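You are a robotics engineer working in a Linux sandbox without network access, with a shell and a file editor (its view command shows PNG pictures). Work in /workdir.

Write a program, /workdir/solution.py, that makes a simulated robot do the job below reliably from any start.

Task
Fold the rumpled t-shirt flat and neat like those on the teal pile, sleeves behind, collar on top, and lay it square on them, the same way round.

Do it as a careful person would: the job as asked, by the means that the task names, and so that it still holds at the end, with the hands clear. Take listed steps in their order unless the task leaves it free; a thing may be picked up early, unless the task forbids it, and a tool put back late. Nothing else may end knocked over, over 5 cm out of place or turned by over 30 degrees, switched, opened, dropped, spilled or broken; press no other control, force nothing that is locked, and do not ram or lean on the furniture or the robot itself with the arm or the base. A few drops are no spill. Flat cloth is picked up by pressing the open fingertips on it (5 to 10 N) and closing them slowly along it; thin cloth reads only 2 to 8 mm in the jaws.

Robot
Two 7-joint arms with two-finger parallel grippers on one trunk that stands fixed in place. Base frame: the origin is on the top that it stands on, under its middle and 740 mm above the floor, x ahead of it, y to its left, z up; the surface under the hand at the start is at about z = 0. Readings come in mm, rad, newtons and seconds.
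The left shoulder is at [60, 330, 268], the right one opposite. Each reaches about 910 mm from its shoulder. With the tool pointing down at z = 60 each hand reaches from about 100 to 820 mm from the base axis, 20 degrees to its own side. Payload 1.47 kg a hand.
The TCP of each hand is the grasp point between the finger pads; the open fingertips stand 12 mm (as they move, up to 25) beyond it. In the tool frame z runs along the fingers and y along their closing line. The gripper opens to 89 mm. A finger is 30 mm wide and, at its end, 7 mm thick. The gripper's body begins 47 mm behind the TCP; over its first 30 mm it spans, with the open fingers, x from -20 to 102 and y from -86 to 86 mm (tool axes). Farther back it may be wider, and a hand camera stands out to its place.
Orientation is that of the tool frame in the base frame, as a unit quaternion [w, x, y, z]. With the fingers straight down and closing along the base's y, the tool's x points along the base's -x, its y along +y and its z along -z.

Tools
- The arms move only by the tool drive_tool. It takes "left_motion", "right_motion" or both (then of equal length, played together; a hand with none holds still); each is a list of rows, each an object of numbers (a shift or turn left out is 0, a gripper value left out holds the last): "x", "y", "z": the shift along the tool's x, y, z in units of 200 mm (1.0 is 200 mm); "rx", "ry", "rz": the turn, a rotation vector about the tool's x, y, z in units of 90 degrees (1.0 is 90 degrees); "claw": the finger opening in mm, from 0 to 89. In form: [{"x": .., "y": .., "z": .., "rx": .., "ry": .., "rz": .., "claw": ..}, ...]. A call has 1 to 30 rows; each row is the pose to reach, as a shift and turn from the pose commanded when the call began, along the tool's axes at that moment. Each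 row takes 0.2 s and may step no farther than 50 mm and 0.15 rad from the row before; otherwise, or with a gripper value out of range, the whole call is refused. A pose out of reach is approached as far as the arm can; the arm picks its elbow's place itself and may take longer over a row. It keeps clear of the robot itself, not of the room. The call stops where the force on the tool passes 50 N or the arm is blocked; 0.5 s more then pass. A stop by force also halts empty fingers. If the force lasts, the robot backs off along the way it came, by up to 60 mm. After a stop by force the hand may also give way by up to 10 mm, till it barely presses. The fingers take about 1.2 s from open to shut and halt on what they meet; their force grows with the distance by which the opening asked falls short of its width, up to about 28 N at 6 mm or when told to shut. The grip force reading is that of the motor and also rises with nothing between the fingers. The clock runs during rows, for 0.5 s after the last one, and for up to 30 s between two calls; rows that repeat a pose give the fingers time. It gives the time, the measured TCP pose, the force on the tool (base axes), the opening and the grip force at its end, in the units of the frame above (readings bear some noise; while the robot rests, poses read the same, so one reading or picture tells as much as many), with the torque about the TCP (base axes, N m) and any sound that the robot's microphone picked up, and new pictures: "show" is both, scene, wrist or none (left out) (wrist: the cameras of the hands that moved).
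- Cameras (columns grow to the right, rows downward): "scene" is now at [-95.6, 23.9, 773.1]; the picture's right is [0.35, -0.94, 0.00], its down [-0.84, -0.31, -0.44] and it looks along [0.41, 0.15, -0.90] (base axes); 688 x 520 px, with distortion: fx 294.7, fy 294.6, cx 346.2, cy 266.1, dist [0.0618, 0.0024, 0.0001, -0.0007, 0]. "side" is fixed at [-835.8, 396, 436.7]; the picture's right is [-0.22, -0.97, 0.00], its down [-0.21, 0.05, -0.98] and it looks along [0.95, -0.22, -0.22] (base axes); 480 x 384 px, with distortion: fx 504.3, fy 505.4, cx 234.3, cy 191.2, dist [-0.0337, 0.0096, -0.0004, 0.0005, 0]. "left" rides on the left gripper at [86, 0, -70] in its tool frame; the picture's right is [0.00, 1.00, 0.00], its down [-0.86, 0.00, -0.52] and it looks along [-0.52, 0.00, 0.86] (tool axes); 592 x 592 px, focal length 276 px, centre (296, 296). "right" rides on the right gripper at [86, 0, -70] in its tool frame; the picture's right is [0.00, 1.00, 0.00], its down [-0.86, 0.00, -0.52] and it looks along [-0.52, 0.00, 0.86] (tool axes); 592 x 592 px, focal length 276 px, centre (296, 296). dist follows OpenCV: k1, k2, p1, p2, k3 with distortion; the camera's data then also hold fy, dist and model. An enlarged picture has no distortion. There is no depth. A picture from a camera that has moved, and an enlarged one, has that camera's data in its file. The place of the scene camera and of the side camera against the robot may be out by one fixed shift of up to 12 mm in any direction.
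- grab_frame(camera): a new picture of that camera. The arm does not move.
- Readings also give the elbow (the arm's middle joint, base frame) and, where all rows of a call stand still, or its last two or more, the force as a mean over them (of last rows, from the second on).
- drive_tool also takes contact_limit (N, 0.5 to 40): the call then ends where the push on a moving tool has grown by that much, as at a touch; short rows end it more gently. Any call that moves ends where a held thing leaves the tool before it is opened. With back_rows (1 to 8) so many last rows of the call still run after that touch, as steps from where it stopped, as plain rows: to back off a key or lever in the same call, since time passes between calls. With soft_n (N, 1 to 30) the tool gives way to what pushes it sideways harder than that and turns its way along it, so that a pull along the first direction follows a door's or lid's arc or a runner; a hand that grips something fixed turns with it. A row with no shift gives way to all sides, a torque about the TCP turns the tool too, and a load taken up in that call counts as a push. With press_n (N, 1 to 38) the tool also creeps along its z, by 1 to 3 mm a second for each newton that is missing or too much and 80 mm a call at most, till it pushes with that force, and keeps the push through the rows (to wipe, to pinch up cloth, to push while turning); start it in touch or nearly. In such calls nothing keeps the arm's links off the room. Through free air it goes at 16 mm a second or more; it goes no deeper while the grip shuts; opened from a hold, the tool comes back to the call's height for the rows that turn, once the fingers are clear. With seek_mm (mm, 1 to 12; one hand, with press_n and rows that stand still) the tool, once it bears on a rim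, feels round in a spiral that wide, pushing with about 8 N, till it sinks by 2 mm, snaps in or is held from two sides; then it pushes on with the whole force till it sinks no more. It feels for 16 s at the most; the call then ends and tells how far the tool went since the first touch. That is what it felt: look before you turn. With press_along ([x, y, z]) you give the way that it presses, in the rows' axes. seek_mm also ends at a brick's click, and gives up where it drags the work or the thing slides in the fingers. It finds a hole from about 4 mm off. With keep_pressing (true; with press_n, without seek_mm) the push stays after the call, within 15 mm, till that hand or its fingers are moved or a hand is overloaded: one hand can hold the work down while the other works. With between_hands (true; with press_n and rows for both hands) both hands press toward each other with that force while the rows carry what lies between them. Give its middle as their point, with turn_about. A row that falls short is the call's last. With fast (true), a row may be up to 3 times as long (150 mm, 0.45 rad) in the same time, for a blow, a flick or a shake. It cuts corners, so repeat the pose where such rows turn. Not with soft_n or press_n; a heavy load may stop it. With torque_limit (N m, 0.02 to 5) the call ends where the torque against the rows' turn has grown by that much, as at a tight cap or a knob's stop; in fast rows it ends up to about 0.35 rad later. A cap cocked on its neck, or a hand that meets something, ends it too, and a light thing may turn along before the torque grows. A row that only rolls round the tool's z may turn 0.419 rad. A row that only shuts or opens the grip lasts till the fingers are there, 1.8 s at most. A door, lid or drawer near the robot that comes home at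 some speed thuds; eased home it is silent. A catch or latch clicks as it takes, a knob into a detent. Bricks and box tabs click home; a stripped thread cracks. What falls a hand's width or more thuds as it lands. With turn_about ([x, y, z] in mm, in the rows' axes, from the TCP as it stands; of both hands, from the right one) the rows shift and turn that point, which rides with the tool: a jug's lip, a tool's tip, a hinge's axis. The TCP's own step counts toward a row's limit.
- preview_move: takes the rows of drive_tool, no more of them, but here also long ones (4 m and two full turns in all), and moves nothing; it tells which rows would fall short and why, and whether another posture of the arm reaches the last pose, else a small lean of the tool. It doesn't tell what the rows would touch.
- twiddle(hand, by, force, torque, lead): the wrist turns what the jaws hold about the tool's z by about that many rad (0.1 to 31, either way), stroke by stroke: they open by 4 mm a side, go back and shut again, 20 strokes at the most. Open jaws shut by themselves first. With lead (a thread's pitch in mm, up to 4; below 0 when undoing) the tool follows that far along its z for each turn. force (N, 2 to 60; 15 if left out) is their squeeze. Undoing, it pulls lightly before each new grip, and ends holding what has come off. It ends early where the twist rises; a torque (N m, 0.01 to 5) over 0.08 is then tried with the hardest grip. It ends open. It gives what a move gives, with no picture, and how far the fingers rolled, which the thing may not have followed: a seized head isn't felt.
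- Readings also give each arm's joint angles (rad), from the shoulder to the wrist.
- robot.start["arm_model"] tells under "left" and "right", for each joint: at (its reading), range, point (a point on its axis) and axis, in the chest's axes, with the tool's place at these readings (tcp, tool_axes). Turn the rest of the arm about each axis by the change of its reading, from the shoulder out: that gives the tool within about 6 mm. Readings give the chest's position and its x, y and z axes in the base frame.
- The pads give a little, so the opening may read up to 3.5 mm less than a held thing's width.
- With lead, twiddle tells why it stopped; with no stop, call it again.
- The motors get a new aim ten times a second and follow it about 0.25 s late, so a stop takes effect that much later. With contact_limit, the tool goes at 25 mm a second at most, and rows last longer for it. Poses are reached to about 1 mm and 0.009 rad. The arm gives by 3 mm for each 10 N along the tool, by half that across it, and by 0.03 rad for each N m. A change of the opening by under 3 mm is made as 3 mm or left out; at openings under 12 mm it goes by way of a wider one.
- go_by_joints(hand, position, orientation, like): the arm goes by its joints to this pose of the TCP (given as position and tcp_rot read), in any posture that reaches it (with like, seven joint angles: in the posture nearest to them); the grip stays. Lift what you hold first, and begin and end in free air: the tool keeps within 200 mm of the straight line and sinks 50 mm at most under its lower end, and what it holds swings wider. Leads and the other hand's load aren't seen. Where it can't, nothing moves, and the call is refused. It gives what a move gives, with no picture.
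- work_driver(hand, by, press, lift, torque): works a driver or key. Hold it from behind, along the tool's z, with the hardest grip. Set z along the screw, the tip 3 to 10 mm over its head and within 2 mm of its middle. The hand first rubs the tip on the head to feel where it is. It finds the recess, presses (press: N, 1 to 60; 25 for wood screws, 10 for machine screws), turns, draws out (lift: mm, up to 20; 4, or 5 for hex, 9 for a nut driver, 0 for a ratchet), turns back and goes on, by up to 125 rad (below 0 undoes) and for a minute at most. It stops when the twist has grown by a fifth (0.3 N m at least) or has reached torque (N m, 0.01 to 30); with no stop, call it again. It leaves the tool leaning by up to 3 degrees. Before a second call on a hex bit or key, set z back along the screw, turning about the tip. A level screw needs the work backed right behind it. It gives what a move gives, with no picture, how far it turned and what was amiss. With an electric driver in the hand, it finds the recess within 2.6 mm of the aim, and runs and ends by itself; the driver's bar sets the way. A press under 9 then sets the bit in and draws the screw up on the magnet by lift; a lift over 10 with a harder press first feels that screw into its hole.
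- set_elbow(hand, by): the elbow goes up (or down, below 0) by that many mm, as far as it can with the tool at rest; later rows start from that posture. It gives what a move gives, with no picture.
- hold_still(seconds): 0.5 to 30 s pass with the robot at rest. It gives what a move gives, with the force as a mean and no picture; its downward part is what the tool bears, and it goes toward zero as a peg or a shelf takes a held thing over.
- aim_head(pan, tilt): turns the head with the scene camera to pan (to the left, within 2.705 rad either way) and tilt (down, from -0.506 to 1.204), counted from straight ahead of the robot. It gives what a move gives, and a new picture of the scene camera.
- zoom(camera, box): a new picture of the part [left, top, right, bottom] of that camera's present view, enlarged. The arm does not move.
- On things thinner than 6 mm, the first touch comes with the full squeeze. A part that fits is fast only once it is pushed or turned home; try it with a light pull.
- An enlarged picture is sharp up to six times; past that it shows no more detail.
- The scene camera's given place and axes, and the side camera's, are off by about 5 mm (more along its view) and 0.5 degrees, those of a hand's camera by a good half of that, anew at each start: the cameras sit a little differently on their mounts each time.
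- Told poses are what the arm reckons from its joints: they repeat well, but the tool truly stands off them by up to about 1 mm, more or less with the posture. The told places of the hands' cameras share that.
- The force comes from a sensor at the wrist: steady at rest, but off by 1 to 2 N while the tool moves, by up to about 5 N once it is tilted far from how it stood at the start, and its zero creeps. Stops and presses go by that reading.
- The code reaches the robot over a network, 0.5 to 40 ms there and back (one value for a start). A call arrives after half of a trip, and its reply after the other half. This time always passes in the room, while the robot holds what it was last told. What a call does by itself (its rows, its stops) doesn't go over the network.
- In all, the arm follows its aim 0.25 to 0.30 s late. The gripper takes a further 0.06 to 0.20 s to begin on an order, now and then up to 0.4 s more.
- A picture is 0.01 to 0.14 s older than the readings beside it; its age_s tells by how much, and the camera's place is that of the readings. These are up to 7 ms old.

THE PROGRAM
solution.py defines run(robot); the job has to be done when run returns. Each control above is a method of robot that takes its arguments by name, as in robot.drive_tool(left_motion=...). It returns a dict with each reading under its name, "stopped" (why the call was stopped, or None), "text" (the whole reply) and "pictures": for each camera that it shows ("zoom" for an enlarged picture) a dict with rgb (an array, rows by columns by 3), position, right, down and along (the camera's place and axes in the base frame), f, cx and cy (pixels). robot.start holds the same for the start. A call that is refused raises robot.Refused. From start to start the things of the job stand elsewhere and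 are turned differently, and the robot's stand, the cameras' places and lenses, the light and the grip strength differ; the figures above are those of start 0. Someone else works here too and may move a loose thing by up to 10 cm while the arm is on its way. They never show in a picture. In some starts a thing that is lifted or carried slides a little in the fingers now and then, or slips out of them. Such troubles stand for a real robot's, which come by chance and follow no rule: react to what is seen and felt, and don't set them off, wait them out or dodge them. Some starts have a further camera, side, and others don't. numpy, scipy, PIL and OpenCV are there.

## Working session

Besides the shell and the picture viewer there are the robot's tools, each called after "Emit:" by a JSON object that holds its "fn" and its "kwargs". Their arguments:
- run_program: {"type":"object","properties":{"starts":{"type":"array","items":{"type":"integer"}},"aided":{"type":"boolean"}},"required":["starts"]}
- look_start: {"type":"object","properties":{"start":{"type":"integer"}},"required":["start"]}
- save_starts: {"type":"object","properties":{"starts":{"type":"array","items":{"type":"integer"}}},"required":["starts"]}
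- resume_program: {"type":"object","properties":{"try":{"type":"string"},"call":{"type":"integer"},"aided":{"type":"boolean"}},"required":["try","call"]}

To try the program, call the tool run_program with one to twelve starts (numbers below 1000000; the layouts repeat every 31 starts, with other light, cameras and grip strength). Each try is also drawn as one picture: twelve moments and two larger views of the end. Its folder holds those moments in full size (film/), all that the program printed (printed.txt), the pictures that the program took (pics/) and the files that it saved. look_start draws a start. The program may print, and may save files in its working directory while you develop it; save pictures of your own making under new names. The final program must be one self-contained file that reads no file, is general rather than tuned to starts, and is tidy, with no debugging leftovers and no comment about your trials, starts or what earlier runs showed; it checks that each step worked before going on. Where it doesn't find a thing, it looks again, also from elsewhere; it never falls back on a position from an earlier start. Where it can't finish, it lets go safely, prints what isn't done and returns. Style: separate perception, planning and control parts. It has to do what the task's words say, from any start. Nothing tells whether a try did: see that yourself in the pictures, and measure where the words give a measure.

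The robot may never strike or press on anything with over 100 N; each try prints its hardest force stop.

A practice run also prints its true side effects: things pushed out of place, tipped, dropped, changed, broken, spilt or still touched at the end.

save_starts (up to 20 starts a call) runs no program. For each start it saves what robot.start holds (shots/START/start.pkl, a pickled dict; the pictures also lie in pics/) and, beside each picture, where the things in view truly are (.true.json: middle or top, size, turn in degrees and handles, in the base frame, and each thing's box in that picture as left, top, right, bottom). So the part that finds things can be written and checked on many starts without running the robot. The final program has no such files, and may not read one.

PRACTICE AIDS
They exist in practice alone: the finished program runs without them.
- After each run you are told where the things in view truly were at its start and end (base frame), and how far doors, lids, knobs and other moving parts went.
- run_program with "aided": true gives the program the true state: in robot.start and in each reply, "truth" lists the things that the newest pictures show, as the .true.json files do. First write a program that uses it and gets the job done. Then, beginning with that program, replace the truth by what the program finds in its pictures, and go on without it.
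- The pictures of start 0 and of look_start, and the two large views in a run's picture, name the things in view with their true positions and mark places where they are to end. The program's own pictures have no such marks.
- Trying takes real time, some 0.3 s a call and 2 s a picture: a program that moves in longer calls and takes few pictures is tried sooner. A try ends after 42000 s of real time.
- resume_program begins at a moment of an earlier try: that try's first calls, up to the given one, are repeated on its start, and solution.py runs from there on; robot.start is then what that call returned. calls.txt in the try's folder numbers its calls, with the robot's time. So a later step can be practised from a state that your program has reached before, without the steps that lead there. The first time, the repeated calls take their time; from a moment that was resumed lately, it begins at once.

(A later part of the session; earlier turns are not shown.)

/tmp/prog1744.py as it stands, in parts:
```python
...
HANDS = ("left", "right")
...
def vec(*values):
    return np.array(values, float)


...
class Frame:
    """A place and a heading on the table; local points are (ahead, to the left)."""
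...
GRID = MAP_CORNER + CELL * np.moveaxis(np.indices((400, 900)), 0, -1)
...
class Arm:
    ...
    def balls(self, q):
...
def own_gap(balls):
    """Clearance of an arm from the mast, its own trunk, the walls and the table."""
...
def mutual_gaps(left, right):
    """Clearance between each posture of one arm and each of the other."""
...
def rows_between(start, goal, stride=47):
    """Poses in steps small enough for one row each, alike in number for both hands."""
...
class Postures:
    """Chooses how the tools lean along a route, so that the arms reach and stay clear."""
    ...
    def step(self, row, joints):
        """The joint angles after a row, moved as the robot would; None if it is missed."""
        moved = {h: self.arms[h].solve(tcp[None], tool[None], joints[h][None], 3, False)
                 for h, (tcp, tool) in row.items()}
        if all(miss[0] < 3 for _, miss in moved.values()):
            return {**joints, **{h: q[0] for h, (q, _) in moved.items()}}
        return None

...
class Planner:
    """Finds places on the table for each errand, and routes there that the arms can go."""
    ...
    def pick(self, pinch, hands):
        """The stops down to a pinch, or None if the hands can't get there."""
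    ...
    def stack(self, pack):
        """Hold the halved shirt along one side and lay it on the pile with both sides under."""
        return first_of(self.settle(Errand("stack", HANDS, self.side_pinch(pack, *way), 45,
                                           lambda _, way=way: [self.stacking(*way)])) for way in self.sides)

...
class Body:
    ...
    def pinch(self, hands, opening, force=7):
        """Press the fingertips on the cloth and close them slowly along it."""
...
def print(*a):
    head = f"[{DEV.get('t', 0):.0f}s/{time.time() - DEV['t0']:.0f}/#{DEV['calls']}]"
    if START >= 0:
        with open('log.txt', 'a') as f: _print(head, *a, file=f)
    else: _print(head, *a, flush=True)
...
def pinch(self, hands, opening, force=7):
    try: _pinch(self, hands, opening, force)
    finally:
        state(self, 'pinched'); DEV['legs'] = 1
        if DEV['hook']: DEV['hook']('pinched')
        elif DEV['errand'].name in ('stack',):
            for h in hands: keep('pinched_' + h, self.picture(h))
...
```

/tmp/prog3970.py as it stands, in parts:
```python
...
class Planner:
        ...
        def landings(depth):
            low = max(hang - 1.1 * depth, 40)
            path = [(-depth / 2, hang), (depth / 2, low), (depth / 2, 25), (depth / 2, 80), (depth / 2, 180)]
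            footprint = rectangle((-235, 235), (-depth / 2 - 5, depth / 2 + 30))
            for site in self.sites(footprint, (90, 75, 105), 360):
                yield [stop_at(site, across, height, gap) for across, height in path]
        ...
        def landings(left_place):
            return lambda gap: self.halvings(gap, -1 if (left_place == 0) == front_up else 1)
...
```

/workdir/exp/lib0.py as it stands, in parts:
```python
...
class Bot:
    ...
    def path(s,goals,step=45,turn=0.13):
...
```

View /workdir/view/a.png

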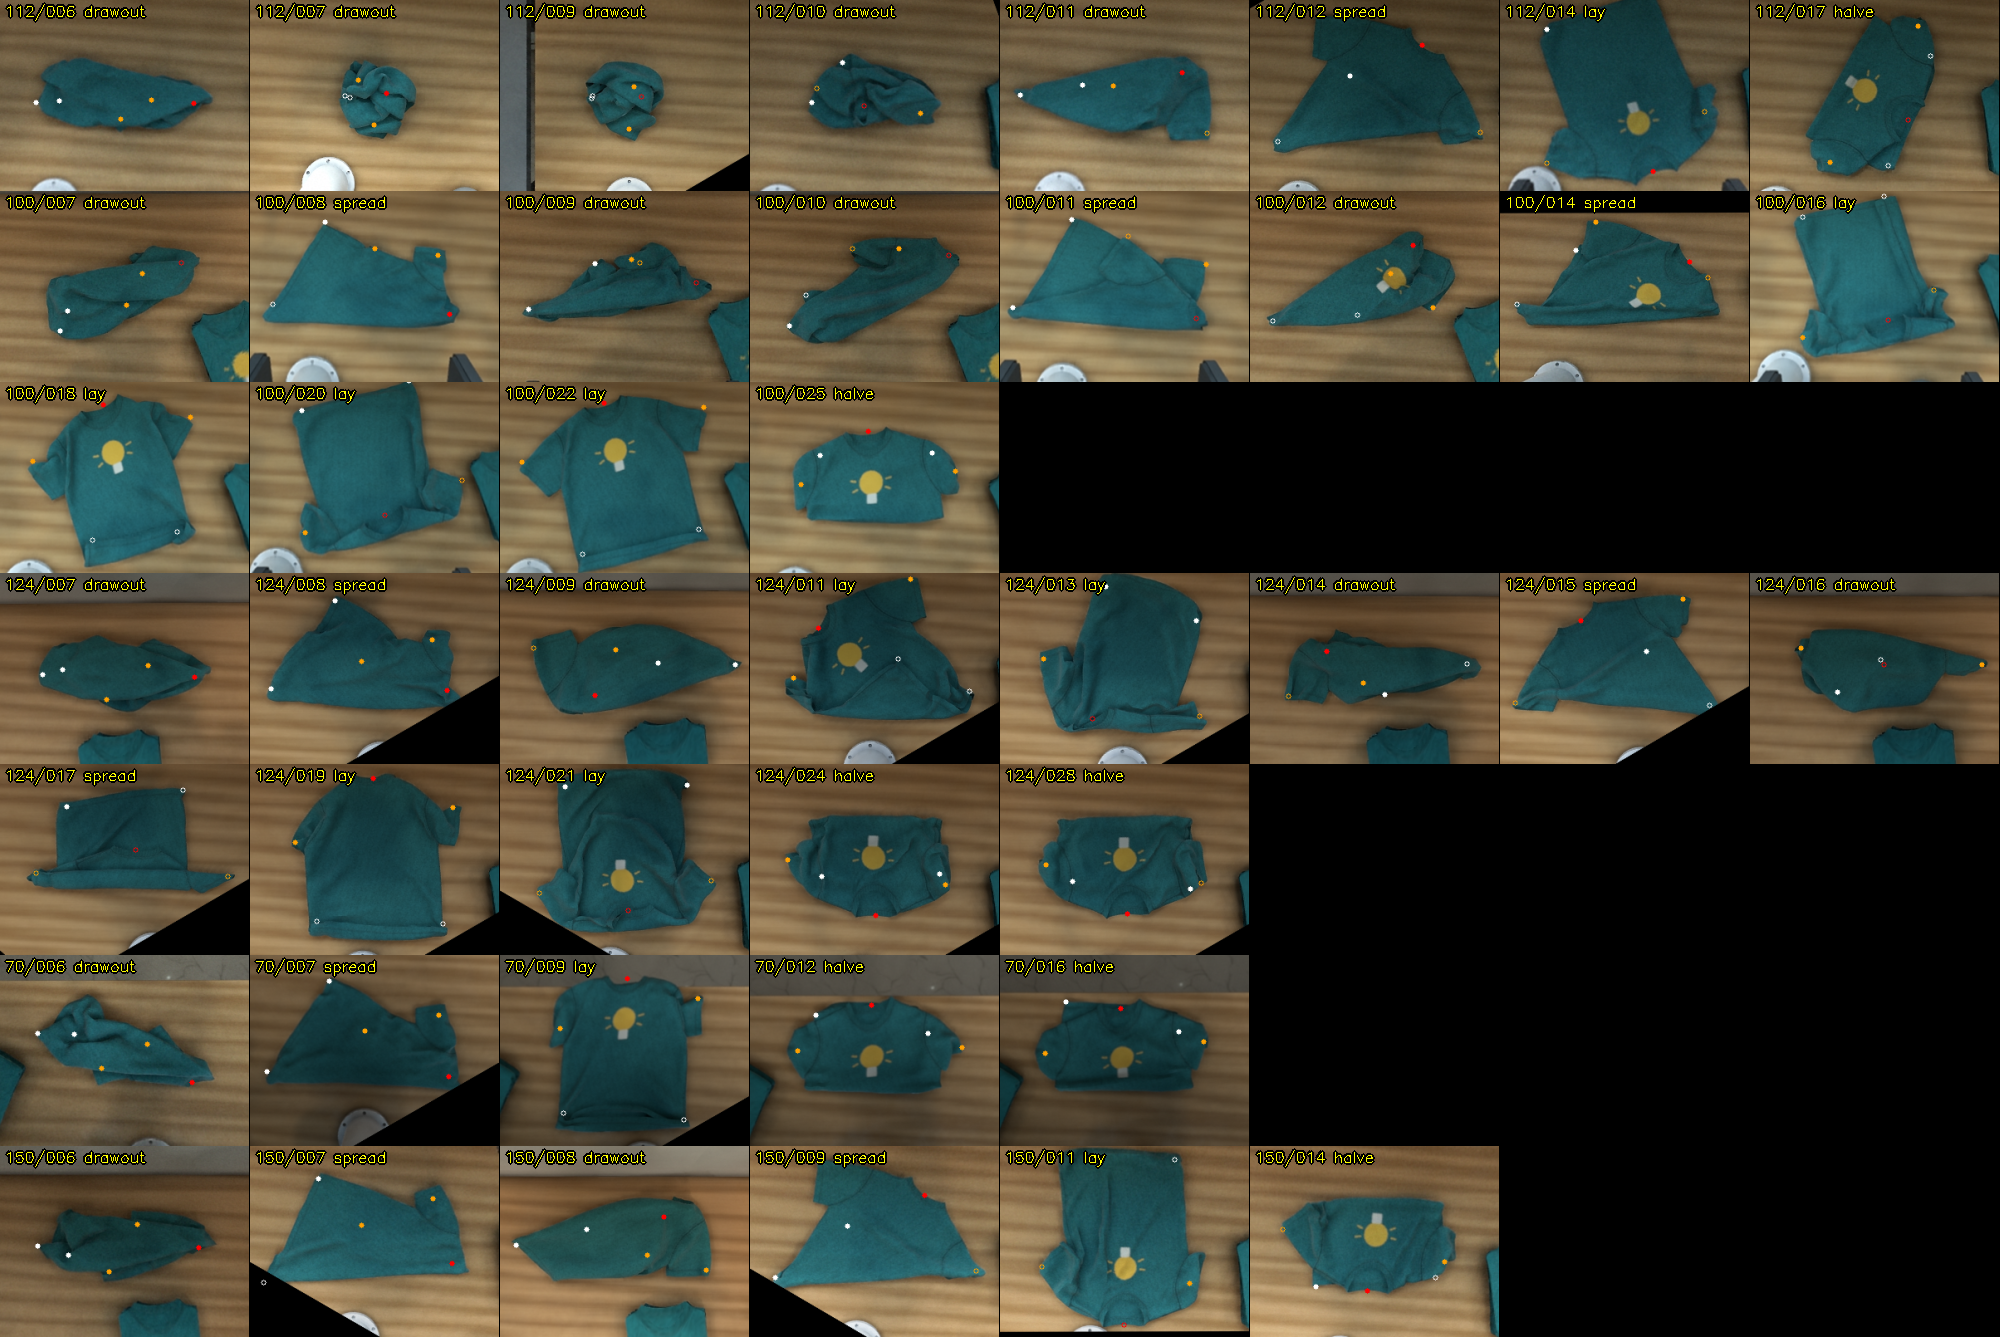

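```bash
cd /workdir; sed -n 1,40p runs/018_start112/log.txt | grep -v truth | cut -c1-210; grep -n "" runs/018_start112/calls.txt | sed -n '52,62p;68,92p' | cut -c1-160; grep "pile (" runs/018_start124/log.txt runs/018_start70/log.txt | cut -c1-150
```

```text
[22s/59/#8] pile (array([ 276.5, -247. ]), np.float64(6.9), [('left', 1), ('right', 1)]) [([275.0, -250.0, 31.0], 6.0), ([277.0, -254.0, 10.0], 4.0)]
[40s/103/#14] shirt (picture 5) at [194.  14.] area 360 seen 1.00 len 273
[40s/105/#14] ERRAND draw out 0 ('left',) pinch [208. 128.   0.] 98 0 landing [311. 456. 550.] [311. -39.  25.] 270 {'left': 1}
[52s/368/#18]    pinched l: [209. 131.   3.] z=[-0.03  0.21 -0.98] o=4.1 F=[-3.8, -0.7, 7.3] r: [ 380. -400.  385.] z=[ 0.  0. -1.] o=88.7 F=[-0.3, -0.4, 0.1]
[68s/1076/#26]    held l: [311. 456. 550.] z=[-0.   -0.01 -1.  ] o=4.1 F=[-0.4, 0.1, -0.5] r: [ 380. -400.  385.] z=[ 0.  0. -1.] o=88.7 F=[0.0, -0.3, 0.3]
[68s/1076/#26]    held l: [311. 456. 550.] z=[-0.   -0.01 -1.  ] o=4.1 F=[-0.4, 0.1, -0.5] r: [ 380. -400.  385.] z=[ 0.  0. -1.] o=88.7 F=[0.0, -0.3, 0.3]
[85s/1637/#41]    held l: [311. -39.  24.] z=[ 0. -0. -1.] o=4.1 F=[-0.2, 0.3, 0.1] r: [ 380. -400.  385.] z=[ 0.  0. -1.] o=88.7 F=[-0.1, -0.3, 0.2]
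[97s/1758/#48] shirt (picture 6) at [323. 156.] area 515 seen 0.98 len 421
[97s/1767/#48] ERRAND spread 0 ('left', 'right') pinch [312. 156.   0.] 91 385 landing [539. 167. 320.] [254. 167.  25.] 90 {'left': 0, 'right': 1}
[116s/2046/#54]    stopped: stopped in row 8 (right hand): the held thing left the tool; the commanded pose is now the measured one
[125s/2759/#56]    pinched l: [314. 350.   3.] z=[ 0.02  0.   -1.  ] o=4.1 F=[0.4, -0.2, 7.3] r: [317. -34.   0.] z=[ 0. -0. -1.] o=5.1 F=[-2.2, -1.0, 7.1]
[129s/3006/#57]    held l: [537. 360. 317.] z=[ 0.25 -0.   -0.97] o=4.1 F=[-0.1, -0.4, -0.2] r: [539. -27. 318.] z=[ 0.26  0.   -0.97] o=5.1 F=[0.1, -0.5, -0.1]
[132s/3179/#58]    stopped: stopped in row 12 (right hand): the force on the tool changed by as much as was asked; the commanded pose now lies on the row's line, as far along as the tool got
[132s/3179/#58]    held l: [537. 404. 316.] z=[ 0.25 -0.   -0.97] o=4.1 F=[-0.2, 0.3, -0.5] r: [539. -70. 318.] z=[ 0.26  0.   -0.97] o=0.0 F=[-0.1, -0.9, -0.1]
[138s/3541/#59] A step went wrong: a hand has no cloth
[154s/3900/#67] shirt (picture 7) at [260. 210.] area 258 seen 1.00 len 205
[154s/3901/#67] ERRAND draw out 0 ('left',) pinch [261. 284.   0.] 92 0 landing [311. -84. 550.] [311. 411.  25.] 90 {'left': 0}
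[170s/4456/#72]    pinched l: [261. 284.  13.] z=[-0.01  0.4  -0.92] o=11.9 F=[-1.8, 1.3, 8.5] r: [ 380. -400.  385.] z=[ 0. -0. -1.] o=50.0 F=[-0.1, -0.3, 0.0]
[177s/4794/#74]    held l: [312. -85. 547.] z=[-0.   -0.2  -0.98] o=9.5 F=[-0.3, 0.1, -0.8] r: [ 380. -400.  385.] z=[ 0. -0. -1.] o=50.0 F=[-0.2, -0.4, -0.1]
[177s/4830/#75]    held l: [311. -84. 550.] z=[-0.   -0.21 -0.98] o=9.5 F=[-0.2, 0.0, -0.7] r: [ 380. -400.  385.] z=[ 0. -0. -1.] o=50.0 F=[-0.2, -0.4, -0.2]
[186s/5287/#80]    held l: [312. 412.  25.] z=[-0.25 -0.   -0.97] o=9.5 F=[0.1, -0.3, 0.4] r: [ 380. -400.  385.] z=[ 0. -0. -1.] o=50.0 F=[-0.2, -0.4, -0.1]
[208s/5539/#92] shirt (picture 9) at [305. 338.] area 259 seen 1.00 len 200
[208s/5540/#92] ERRAND draw out 0 ('left',) pinch [260. 282.   0.] -119 0 landing [311. 456. 550.] [311. -39.  25.] -90 {'left': 1}
[222s/5954/#96]    pinched l: [260. 279.   7.] z=[-0.19 -0.35 -0.92] o=4.4 F=[0.4, -1.5, 9.3] r: [ 380. -399.  385.] z=[-0.  0. -1.] o=88.7 F=[-0.1, -0.2, 0.1]
[228s/6237/#98]    held l: [312. 457. 547.] z=[-0.26 -0.   -0.97] o=4.1 F=[-0.2, 0.1, -0.4] r: [ 380. -399.  385.] z=[-0.  0. -1.] o=88.7 F=[0.0, -0.2, 0.1]
[229s/6267/#99]    held l: [311. 456. 550.] z=[-0.26 -0.   -0.97] o=4.1 F=[-0.1, 0.1, -0.5] r: [ 380. -399.  385.] z=[-0.  0. -1.] o=88.7 F=[0.1, -0.1, 0.0]
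[240s/6842/#106]    held l: [313. -38.  25.] z=[ 0.  0. -1.] o=4.1 F=[-0.3, 0.1, 0.2] r: [ 380. -399.  385.] z=[-0.  0. -1.] o=88.7 F=[-0.1, -0.1, 0.2]
[253s/7031/#113] shirt (picture 10) at [346.  94.] area 400 seen 1.00 len 322
[253s/7032/#113] ERRAND draw out 0 ('left',) pinch [306. 237.   0.] 102 0 landing [311. -84. 550.] [311. 411.  25.] 90 {'left': 0}
[269s/7301/#119]    pinched l: [307. 239.   5.] z=[-0.04  0.2  -0.98] o=4.4 F=[0.4, 0.4, 7.5] r: [ 380. -399.  386.] z=[-0.  0. -1.] o=88.7 F=[0.1, 0.0, -0.1]
[275s/7499/#121]    held l: [309. -83. 547.] z=[-0.   -0.2  -0.98] o=4.4 F=[-0.2, 0.0, -0.4] r: [ 380. -399.  386.] z=[-0.  0. -1.] o=88.7 F=[0.0, -0.2, -0.3]
[276s/7523/#122]    held l: [310. -84. 550.] z=[-0.   -0.21 -0.98] o=4.4 F=[-0.3, 0.3, -0.3] r: [ 380. -399.  386.] z=[-0.  0. -1.] o=88.7 F=[0.0, -0.1, -0.2]
[281s/7677/#123]    held l: [308. 411.  25.] z=[-0.26 -0.   -0.97] o=4.4 F=[-0.2, -0.2, 0.2] r: [ 380. -399.  386.] z=[-0.  0. -1.] o=88.7 F=[-0.1, -0.1, -0.2]
[292s/7726/#129] shirt (picture 11) at [298. 200.] area 634 seen 1.00 len 485
52:52 110.7 s grab_frame
53:53 113.2 s drive_tool
54:54 115.9 s drive_tool
55:55 118.5 s drive_tool
56:56 125.3 s drive_tool
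57:57 129.2 s drive_tool
58:58 132.1 s drive_tool
59:59 138.3 s drive_tool
60:60 139.1 s drive_tool
61:61 140.7 s drive_tool
62:62 141.8 s drive_tool
68:68 161.5 s go_by_joints
69:69 161.5 s grab_frame
70:70 163.7 s drive_tool
71:71 168.7 s drive_tool
72:72 170.2 s drive_tool
73:73 175.0 s drive_tool
74:74 176.6 s hold_still
75:75 177.3 s drive_tool
76:76 179.9 s drive_tool
77:77 180.8 s set_elbow
78:78 181.6 s drive_tool
79:79 182.4 s set_elbow
80:80 186.2 s drive_tool
81:81 187.6 s drive_tool
82:82 190.2 s drive_tool
83:83 193.2 s go_by_joints
84:84 195.1 s go_by_joints
85:85 196.5 s go_by_joints
86:86 198.1 s drive_tool
87:87 198.1 s grab_frame
88:88 202.6 s go_by_joints
89:89 204.9 s go_by_joints
90:90 206.8 s go_by_joints
91:91 208.3 s drive_tool
92:92 208.3 s grab_frame
runs/018_start124/log.txt:[39s/111/#17] pile (array([237.4, -51. ]), np.float64(6.9), [('left', 1), ('right', 1), ('right', -1)]) [([239.0, -53.0, 31.
runs/018_start124/log.txt:[662s/13704/#267] pile (array([238.1, -50.3]), np.float64(6.3), [('left', 1), ('right', 1), ('right', -1)]) [([239.0, -53.0,
runs/018_start124/log.txt:[741s/15089/#296] pile (array([237.9, -49.5]), np.float64(6.3), [('left', 1), ('right', 1), ('right', -1)]) [([239.0, -53.0,
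runs/018_start70/log.txt:[27s/77/#12] pile (array([228.2,  76.8]), np.float64(155.7), [('left', 1), ('left', -1), ('right', 1), ('right', -1)]) [([229
runs/018_start70/log.txt:[287s/5446/#113] pile (array([228.8,  77.8]), np.float64(156.0), [('left', 1), ('left', -1), ('right', 1), ('right', -1)]) [(
runs/018_start70/log.txt:[367s/6558/#142] pile (array([228.6,  76.8]), np.float64(155.7), [('left', 1), ('left', -1), ('right', 1), ('right', -1)]) [(
```

View /workdir/runs/018_start112/film.png

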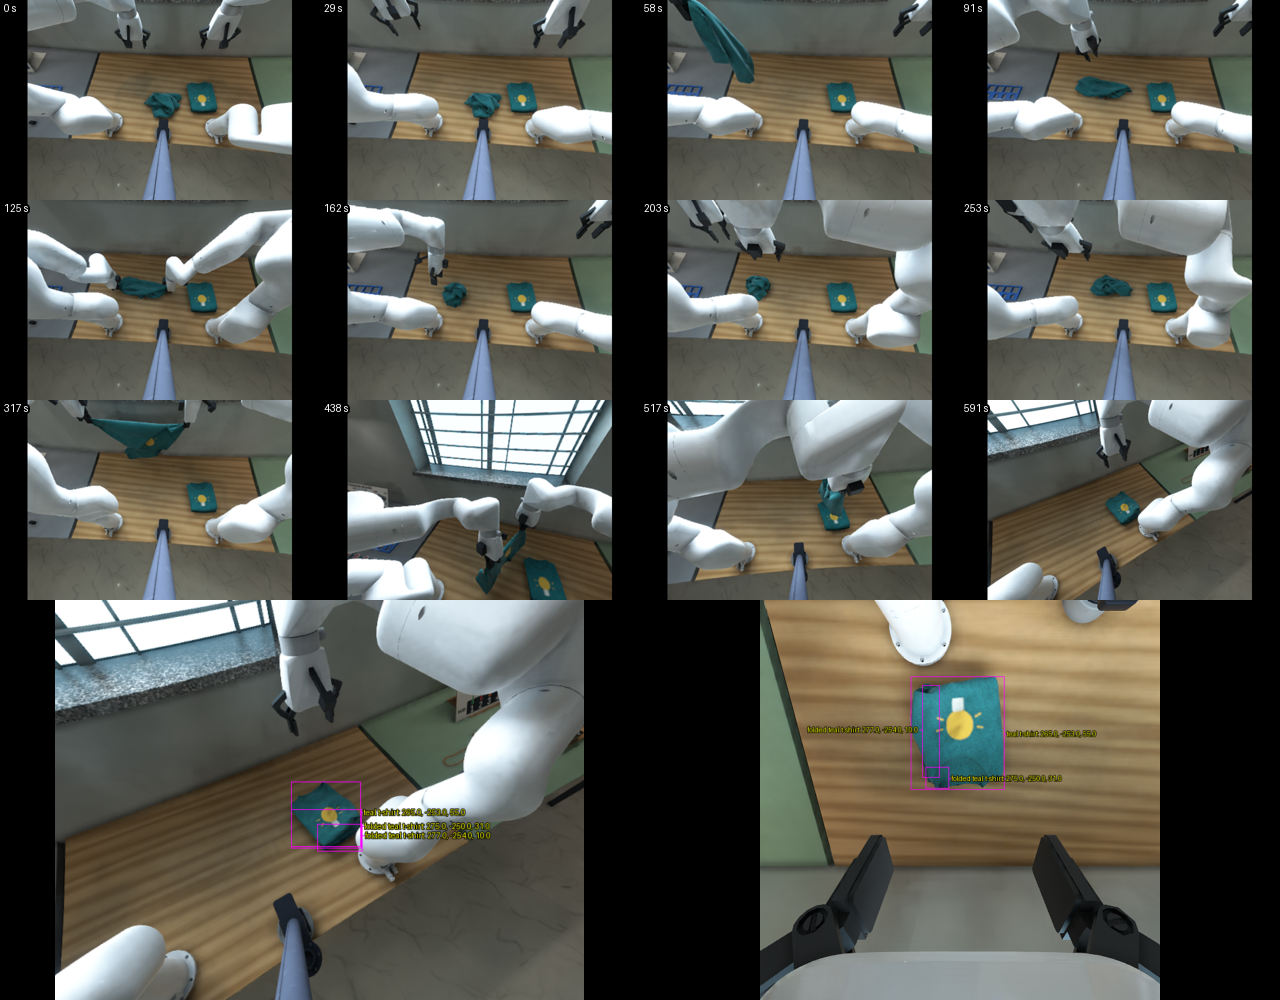

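```bash
cd /workdir; cat > dev/why9.py <<'EOF'
import sys; sys.path.insert(0,'/workdir/dev'); from plan1 import *
cases=[(0,(238.1,-50.3,6.3),(335,305,179)),(8,(228.8,77.8,156),(383,-263,-2)),(0,(238.8,-55.8,6.3),(321,282,180))]
Ps=[Planner(PS,(GRID[...,0]<EDGE[L])&(abs(GRID[...,1]-YMID[L])<600),Frame(vec(*p[:2]),p[2])) for L,p,_ in cases]
_track=Postures.track
def track(self,poses,joints):
    r=_track(self,poses,joints)
    if len(poses)>8:
        k=min(r[0],len(poses)-1); why=''
        if r[0]<len(poses):
            now={h:poses[k-1][h] for h in poses[0]}; j=r[1]
            for row in rows_between(now,poses[k]):
                j2=self.step(row,j)
                if j2 is None: why+=' miss '+str({h:np.round(j[h],1).tolist() for h in j}); break
                j=j2; b=[self.arms[h].balls(j[h][None]) for h in HANDS]
                why+=f' [{own_gap(b[0])[0]:.0f} {own_gap(b[1])[0]:.0f} {mutual_gaps(*b)[0,0]:.0f}]'
        print('      track',r[0],len(poses), [np.round(p[0]).tolist() for p in poses[k].values()],why)
    return r
Postures.track=track
_sw=Postures.swings
def swings(self,*a):
    r=_sw(self,*a); print('      swings',r is not None); return r
Postures.swings=swings
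_settle=Planner.settle
def settle(self,e):
    print('   settle',e.pinch.centre.round(),round(e.pinch.heading),'->',round(e.landings(0)[0][0].heading),'pick',bool(self.pick(e.pinch,HANDS))); return _settle(self,e)
Planner.settle=settle
for P,(L,_,k) in zip(Ps,cases):
    print(L,k); print(P.stack(Frame(vec(*k[:2]),k[2])) is not None)
EOF
python dev/why9.py
```

```text
0 (335, 305, 179)
   settle [359. 215.   0.] 179 -> 6 pick True
   settle [359. 215.   0.] -1 -> 186 pick True
      track 10 21 [[194.0, 132.0, 419.0], [310.0, 34.0, 417.0]]  [5 68 42] [-18 82 45] [-38 97 46] [-57 114 47] [-72 132 48] [-85 135 50]
      track 9 21 [[248.0, 168.0, 406.0], [313.0, 36.0, 394.0]]  [37 101 42] [16 90 36] [-3 79 33] [-19 70 32] [-34 63 34] [-47 56 39]
      track 9 21 [[246.0, 173.0, 407.0], [309.0, 40.0, 400.0]]  [25 86 50] [-0 85 52] [-23 86 50] [-42 88 47] [-59 92 47] [-73 97 48]
      track 11 21 [[160.0, 87.0, 432.0], [294.0, 17.0, 430.0]]  [30 57 32] [3 62 33] [-22 68 36] [-44 74 41] [-62 80 49] [-78 85 52] [-89 91 50]
      track 9 21 [[241.0, 172.0, 404.0], [304.0, 39.0, 404.0]]  [8 123 22] [-15 123 25] [-36 123 31] [-54 123 38] [-70 123 48]
      track 11 21 [[165.0, 85.0, 433.0], [299.0, 16.0, 429.0]]  [33 68 28] [12 79 30] [-7 89 35] [-25 99 41] [-40 108 50]
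      track 10 21 [[203.0, 132.0, 421.0], [288.0, 14.0, 413.0]]  [39 73 42] [15 74 38] [-6 76 36] [-24 81 37] [-40 87 41]
      track 8 21 [[294.0, 195.0, 389.0], [302.0, 62.0, 382.0]]  [10 132 37] [-12 129 28] [-31 114 22] [-48 101 19] [-63 90 18] [-76 80 19] [-87 73 22]
      track 10 22 [[300.0, 115.0, 443.0], [388.0, -10.0, 443.0]]  [17 57 46] [-9 58 54] [-33 61 64] [-54 66 76]
      track 9 22 [[374.0, 130.0, 444.0], [405.0, -19.0, 442.0]]  [29 127 48] [15 105 48] [2 83 51] [-9 63 56]
      track 12 22 [[182.0, 64.0, 446.0], [321.0, 2.0, 443.0]]  [13 65 43] [-11 72 44] [-32 78 46] [-52 85 50]
      track 10 22 [[302.0, 110.0, 444.0], [385.0, -17.0, 444.0]]  [24 118 33] [12 113 36] [3 110 40] [-4 106 45] [-9 104 50]
      track 9 22 [[369.0, 130.0, 440.0], [400.0, -14.0, 446.0]]  [9 121 51] [-12 120 54] [-30 119 52] [-46 119 49] [-60 119 48] [-72 120 48]
      track 12 22 [[187.0, 63.0, 446.0], [326.0, 1.0, 442.0]]  [26 77 51] [9 86 48] [-6 95 48] [-18 105 50]
      track 18 22 [[143.0, -80.0, 158.0], [295.0, -47.0, 150.0]]  [90 124 20] [82 117 10] [80 96 4]
      track 12 22 [[177.0, 65.0, 444.0], [315.0, 3.0, 444.0]]  [12 85 49] [-16 88 46] [-40 91 44] [-61 94 44] [-78 97 45] [-91 101 47] [-100 105 50]
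   settle [363. 395.   0.] -1 -> 186 pick False
False
8 (383, -263, -2)
   settle [ 360. -172.    0.] -2 -> 156 pick True
   settle [ 354. -352.    0.] -2 -> 156 pick False
   settle [ 360. -172.    0.] 178 -> -24 pick True
      track 10 21 [[318.0, 1.0, 415.0], [195.0, -95.0, 420.0]]  [78 22 46] [80 -3 41] [83 -25 36] [87 -45 33] [91 -61 32] [96 -75 34]
      track 9 21 [[328.0, -18.0, 400.0], [240.0, -136.0, 407.0]]  [59 17 49] [60 -5 51] [63 -24 49] [68 -40 47] [74 -53 46] [81 -65 48]
      track 8 21 [[314.0, -25.0, 387.0], [300.0, -171.0, 394.0]]  [123 32 45] [123 19 43] [114 7 43] [101 -2 41]
      track 8 21 [[313.0, -20.0, 386.0], [288.0, -166.0, 391.0]]  [120 30 41] [130 7 35] [130 -14 32] [130 -33 32] [128 -50 34] [115 -65 39]
      track 10 21 [[314.0, -1.0, 417.0], [203.0, -97.0, 420.0]]  [56 65 51] [63 42 45] [71 22 40] [78 4 38] [86 -11 38] [94 -24 41]
      track 9 21 [[330.0, -13.0, 399.0], [246.0, -139.0, 408.0]]  [69 40 47] [66 21 45] [64 3 45] [65 -13 47] [68 -28 50]
      track 11 21 [[311.0, -11.0, 430.0], [163.0, -48.0, 430.0]]  [71 14 41] [79 -12 41] [87 -36 42] [95 -56 45] [103 -72 50] [111 -85 57] [118 -95 66] [124 -102 76]
      track 11 21 [[316.0, -11.0, 429.0], [168.0, -42.0, 433.0]]  [124 18 24] [124 1 27] [124 -15 33] [124 -29 41] [123 -40 50]
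      track 19 22 [[288.0, -44.0, 72.0], [154.0, 26.0, 80.0]]  [124 81 28] [111 50 21] [85 29 14]
      track 18 22 [[326.0, 43.0, 154.0], [189.0, 116.0, 158.0]]  [127 115 20] [126 117 14] [126 121 14] [125 125 22] [125 125 22]
      track 19 22 [[288.0, -44.0, 72.0], [154.0, 26.0, 80.0]]  [127 70 11] [126 58 1] [114 40 6] [85 29 18]
      track 19 22 [[288.0, -44.0, 72.0], [154.0, 26.0, 80.0]]  [124 97 29] [124 72 20] [111 47 13] [85 29 13]
      track 19 22 [[288.0, -44.0, 72.0], [154.0, 26.0, 80.0]]  [125 117 31] [124 91 28] [124 66 21] [110 45 15] [85 29 14]
      track 19 22 [[288.0, -44.0, 72.0], [154.0, 26.0, 80.0]]  [124 85 18] [111 53 13] [85 29 12]
      track 18 22 [[323.0, 35.0, 145.0], [184.0, 105.0, 155.0]]  [125 120 31] [125 111 30] [124 110 17] [121 98 -4]
      track 19 22 [[288.0, -44.0, 72.0], [154.0, 26.0, 80.0]]  [127 70 11] [126 58 1] [114 40 6] [85 29 18]
   settle [ 354. -352.    0.] 178 -> -24 pick True
False
0 (321, 282, 180)
   settle [347. 192.   0.] 180 -> 6 pick True
   settle [347. 192.   0.] 0 -> 186 pick True
      track 9 21 [[241.0, 160.0, 407.0], [305.0, 28.0, 400.0]]  [23 91 50] [-1 90 52] [-22 91 50] [-41 93 47] [-57 97 47] [-70 102 48]
      track 8 21 [[299.0, 188.0, 394.0], [291.0, 42.0, 387.0]]  [32 127 45] [19 127 43] [7 127 43] [-4 127 41]
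      track 10 21 [[195.0, 117.0, 420.0], [314.0, 23.0, 412.0]]  [14 62 46] [-4 65 45] [-18 70 46] [-30 77 50] [-40 86 56]
      track 11 21 [[159.0, 78.0, 432.0], [293.0, 9.0, 430.0]]  [29 64 32] [3 70 33] [-22 76 36] [-43 83 41] [-61 89 49] [-76 95 52] [-88 101 50]
      track 21 21 [[93.0, 6.0, 246.0], [321.0, 42.0, 239.0]] 
      swings True
      swings True
True
```

```bash
cd /workdir; ls; wc -l src/*.py; cat build.sh; ls runs | tail -15
```

```text
__pycache__
build.sh
cmd
dev
exp
old
pics
runs
shots
sim
solution.py
src
start0
tools
view
   80 src/a_head.py
  378 src/b_sight.py
  386 src/c_arms.py
  347 src/d_errands.py
  432 src/e_control.py
 1623 total
#!/bin/bash
# build.sh out [overlay files...]
out=$1; shift; cd /workdir; cat src/*.py "$@" > $out
017_start81
017_start82
017_start88
018_start100
018_start107
018_start112
018_start113
018_start119
018_start123
018_start124
018_start150
018_start63
018_start70
018_start93
018_start98
```

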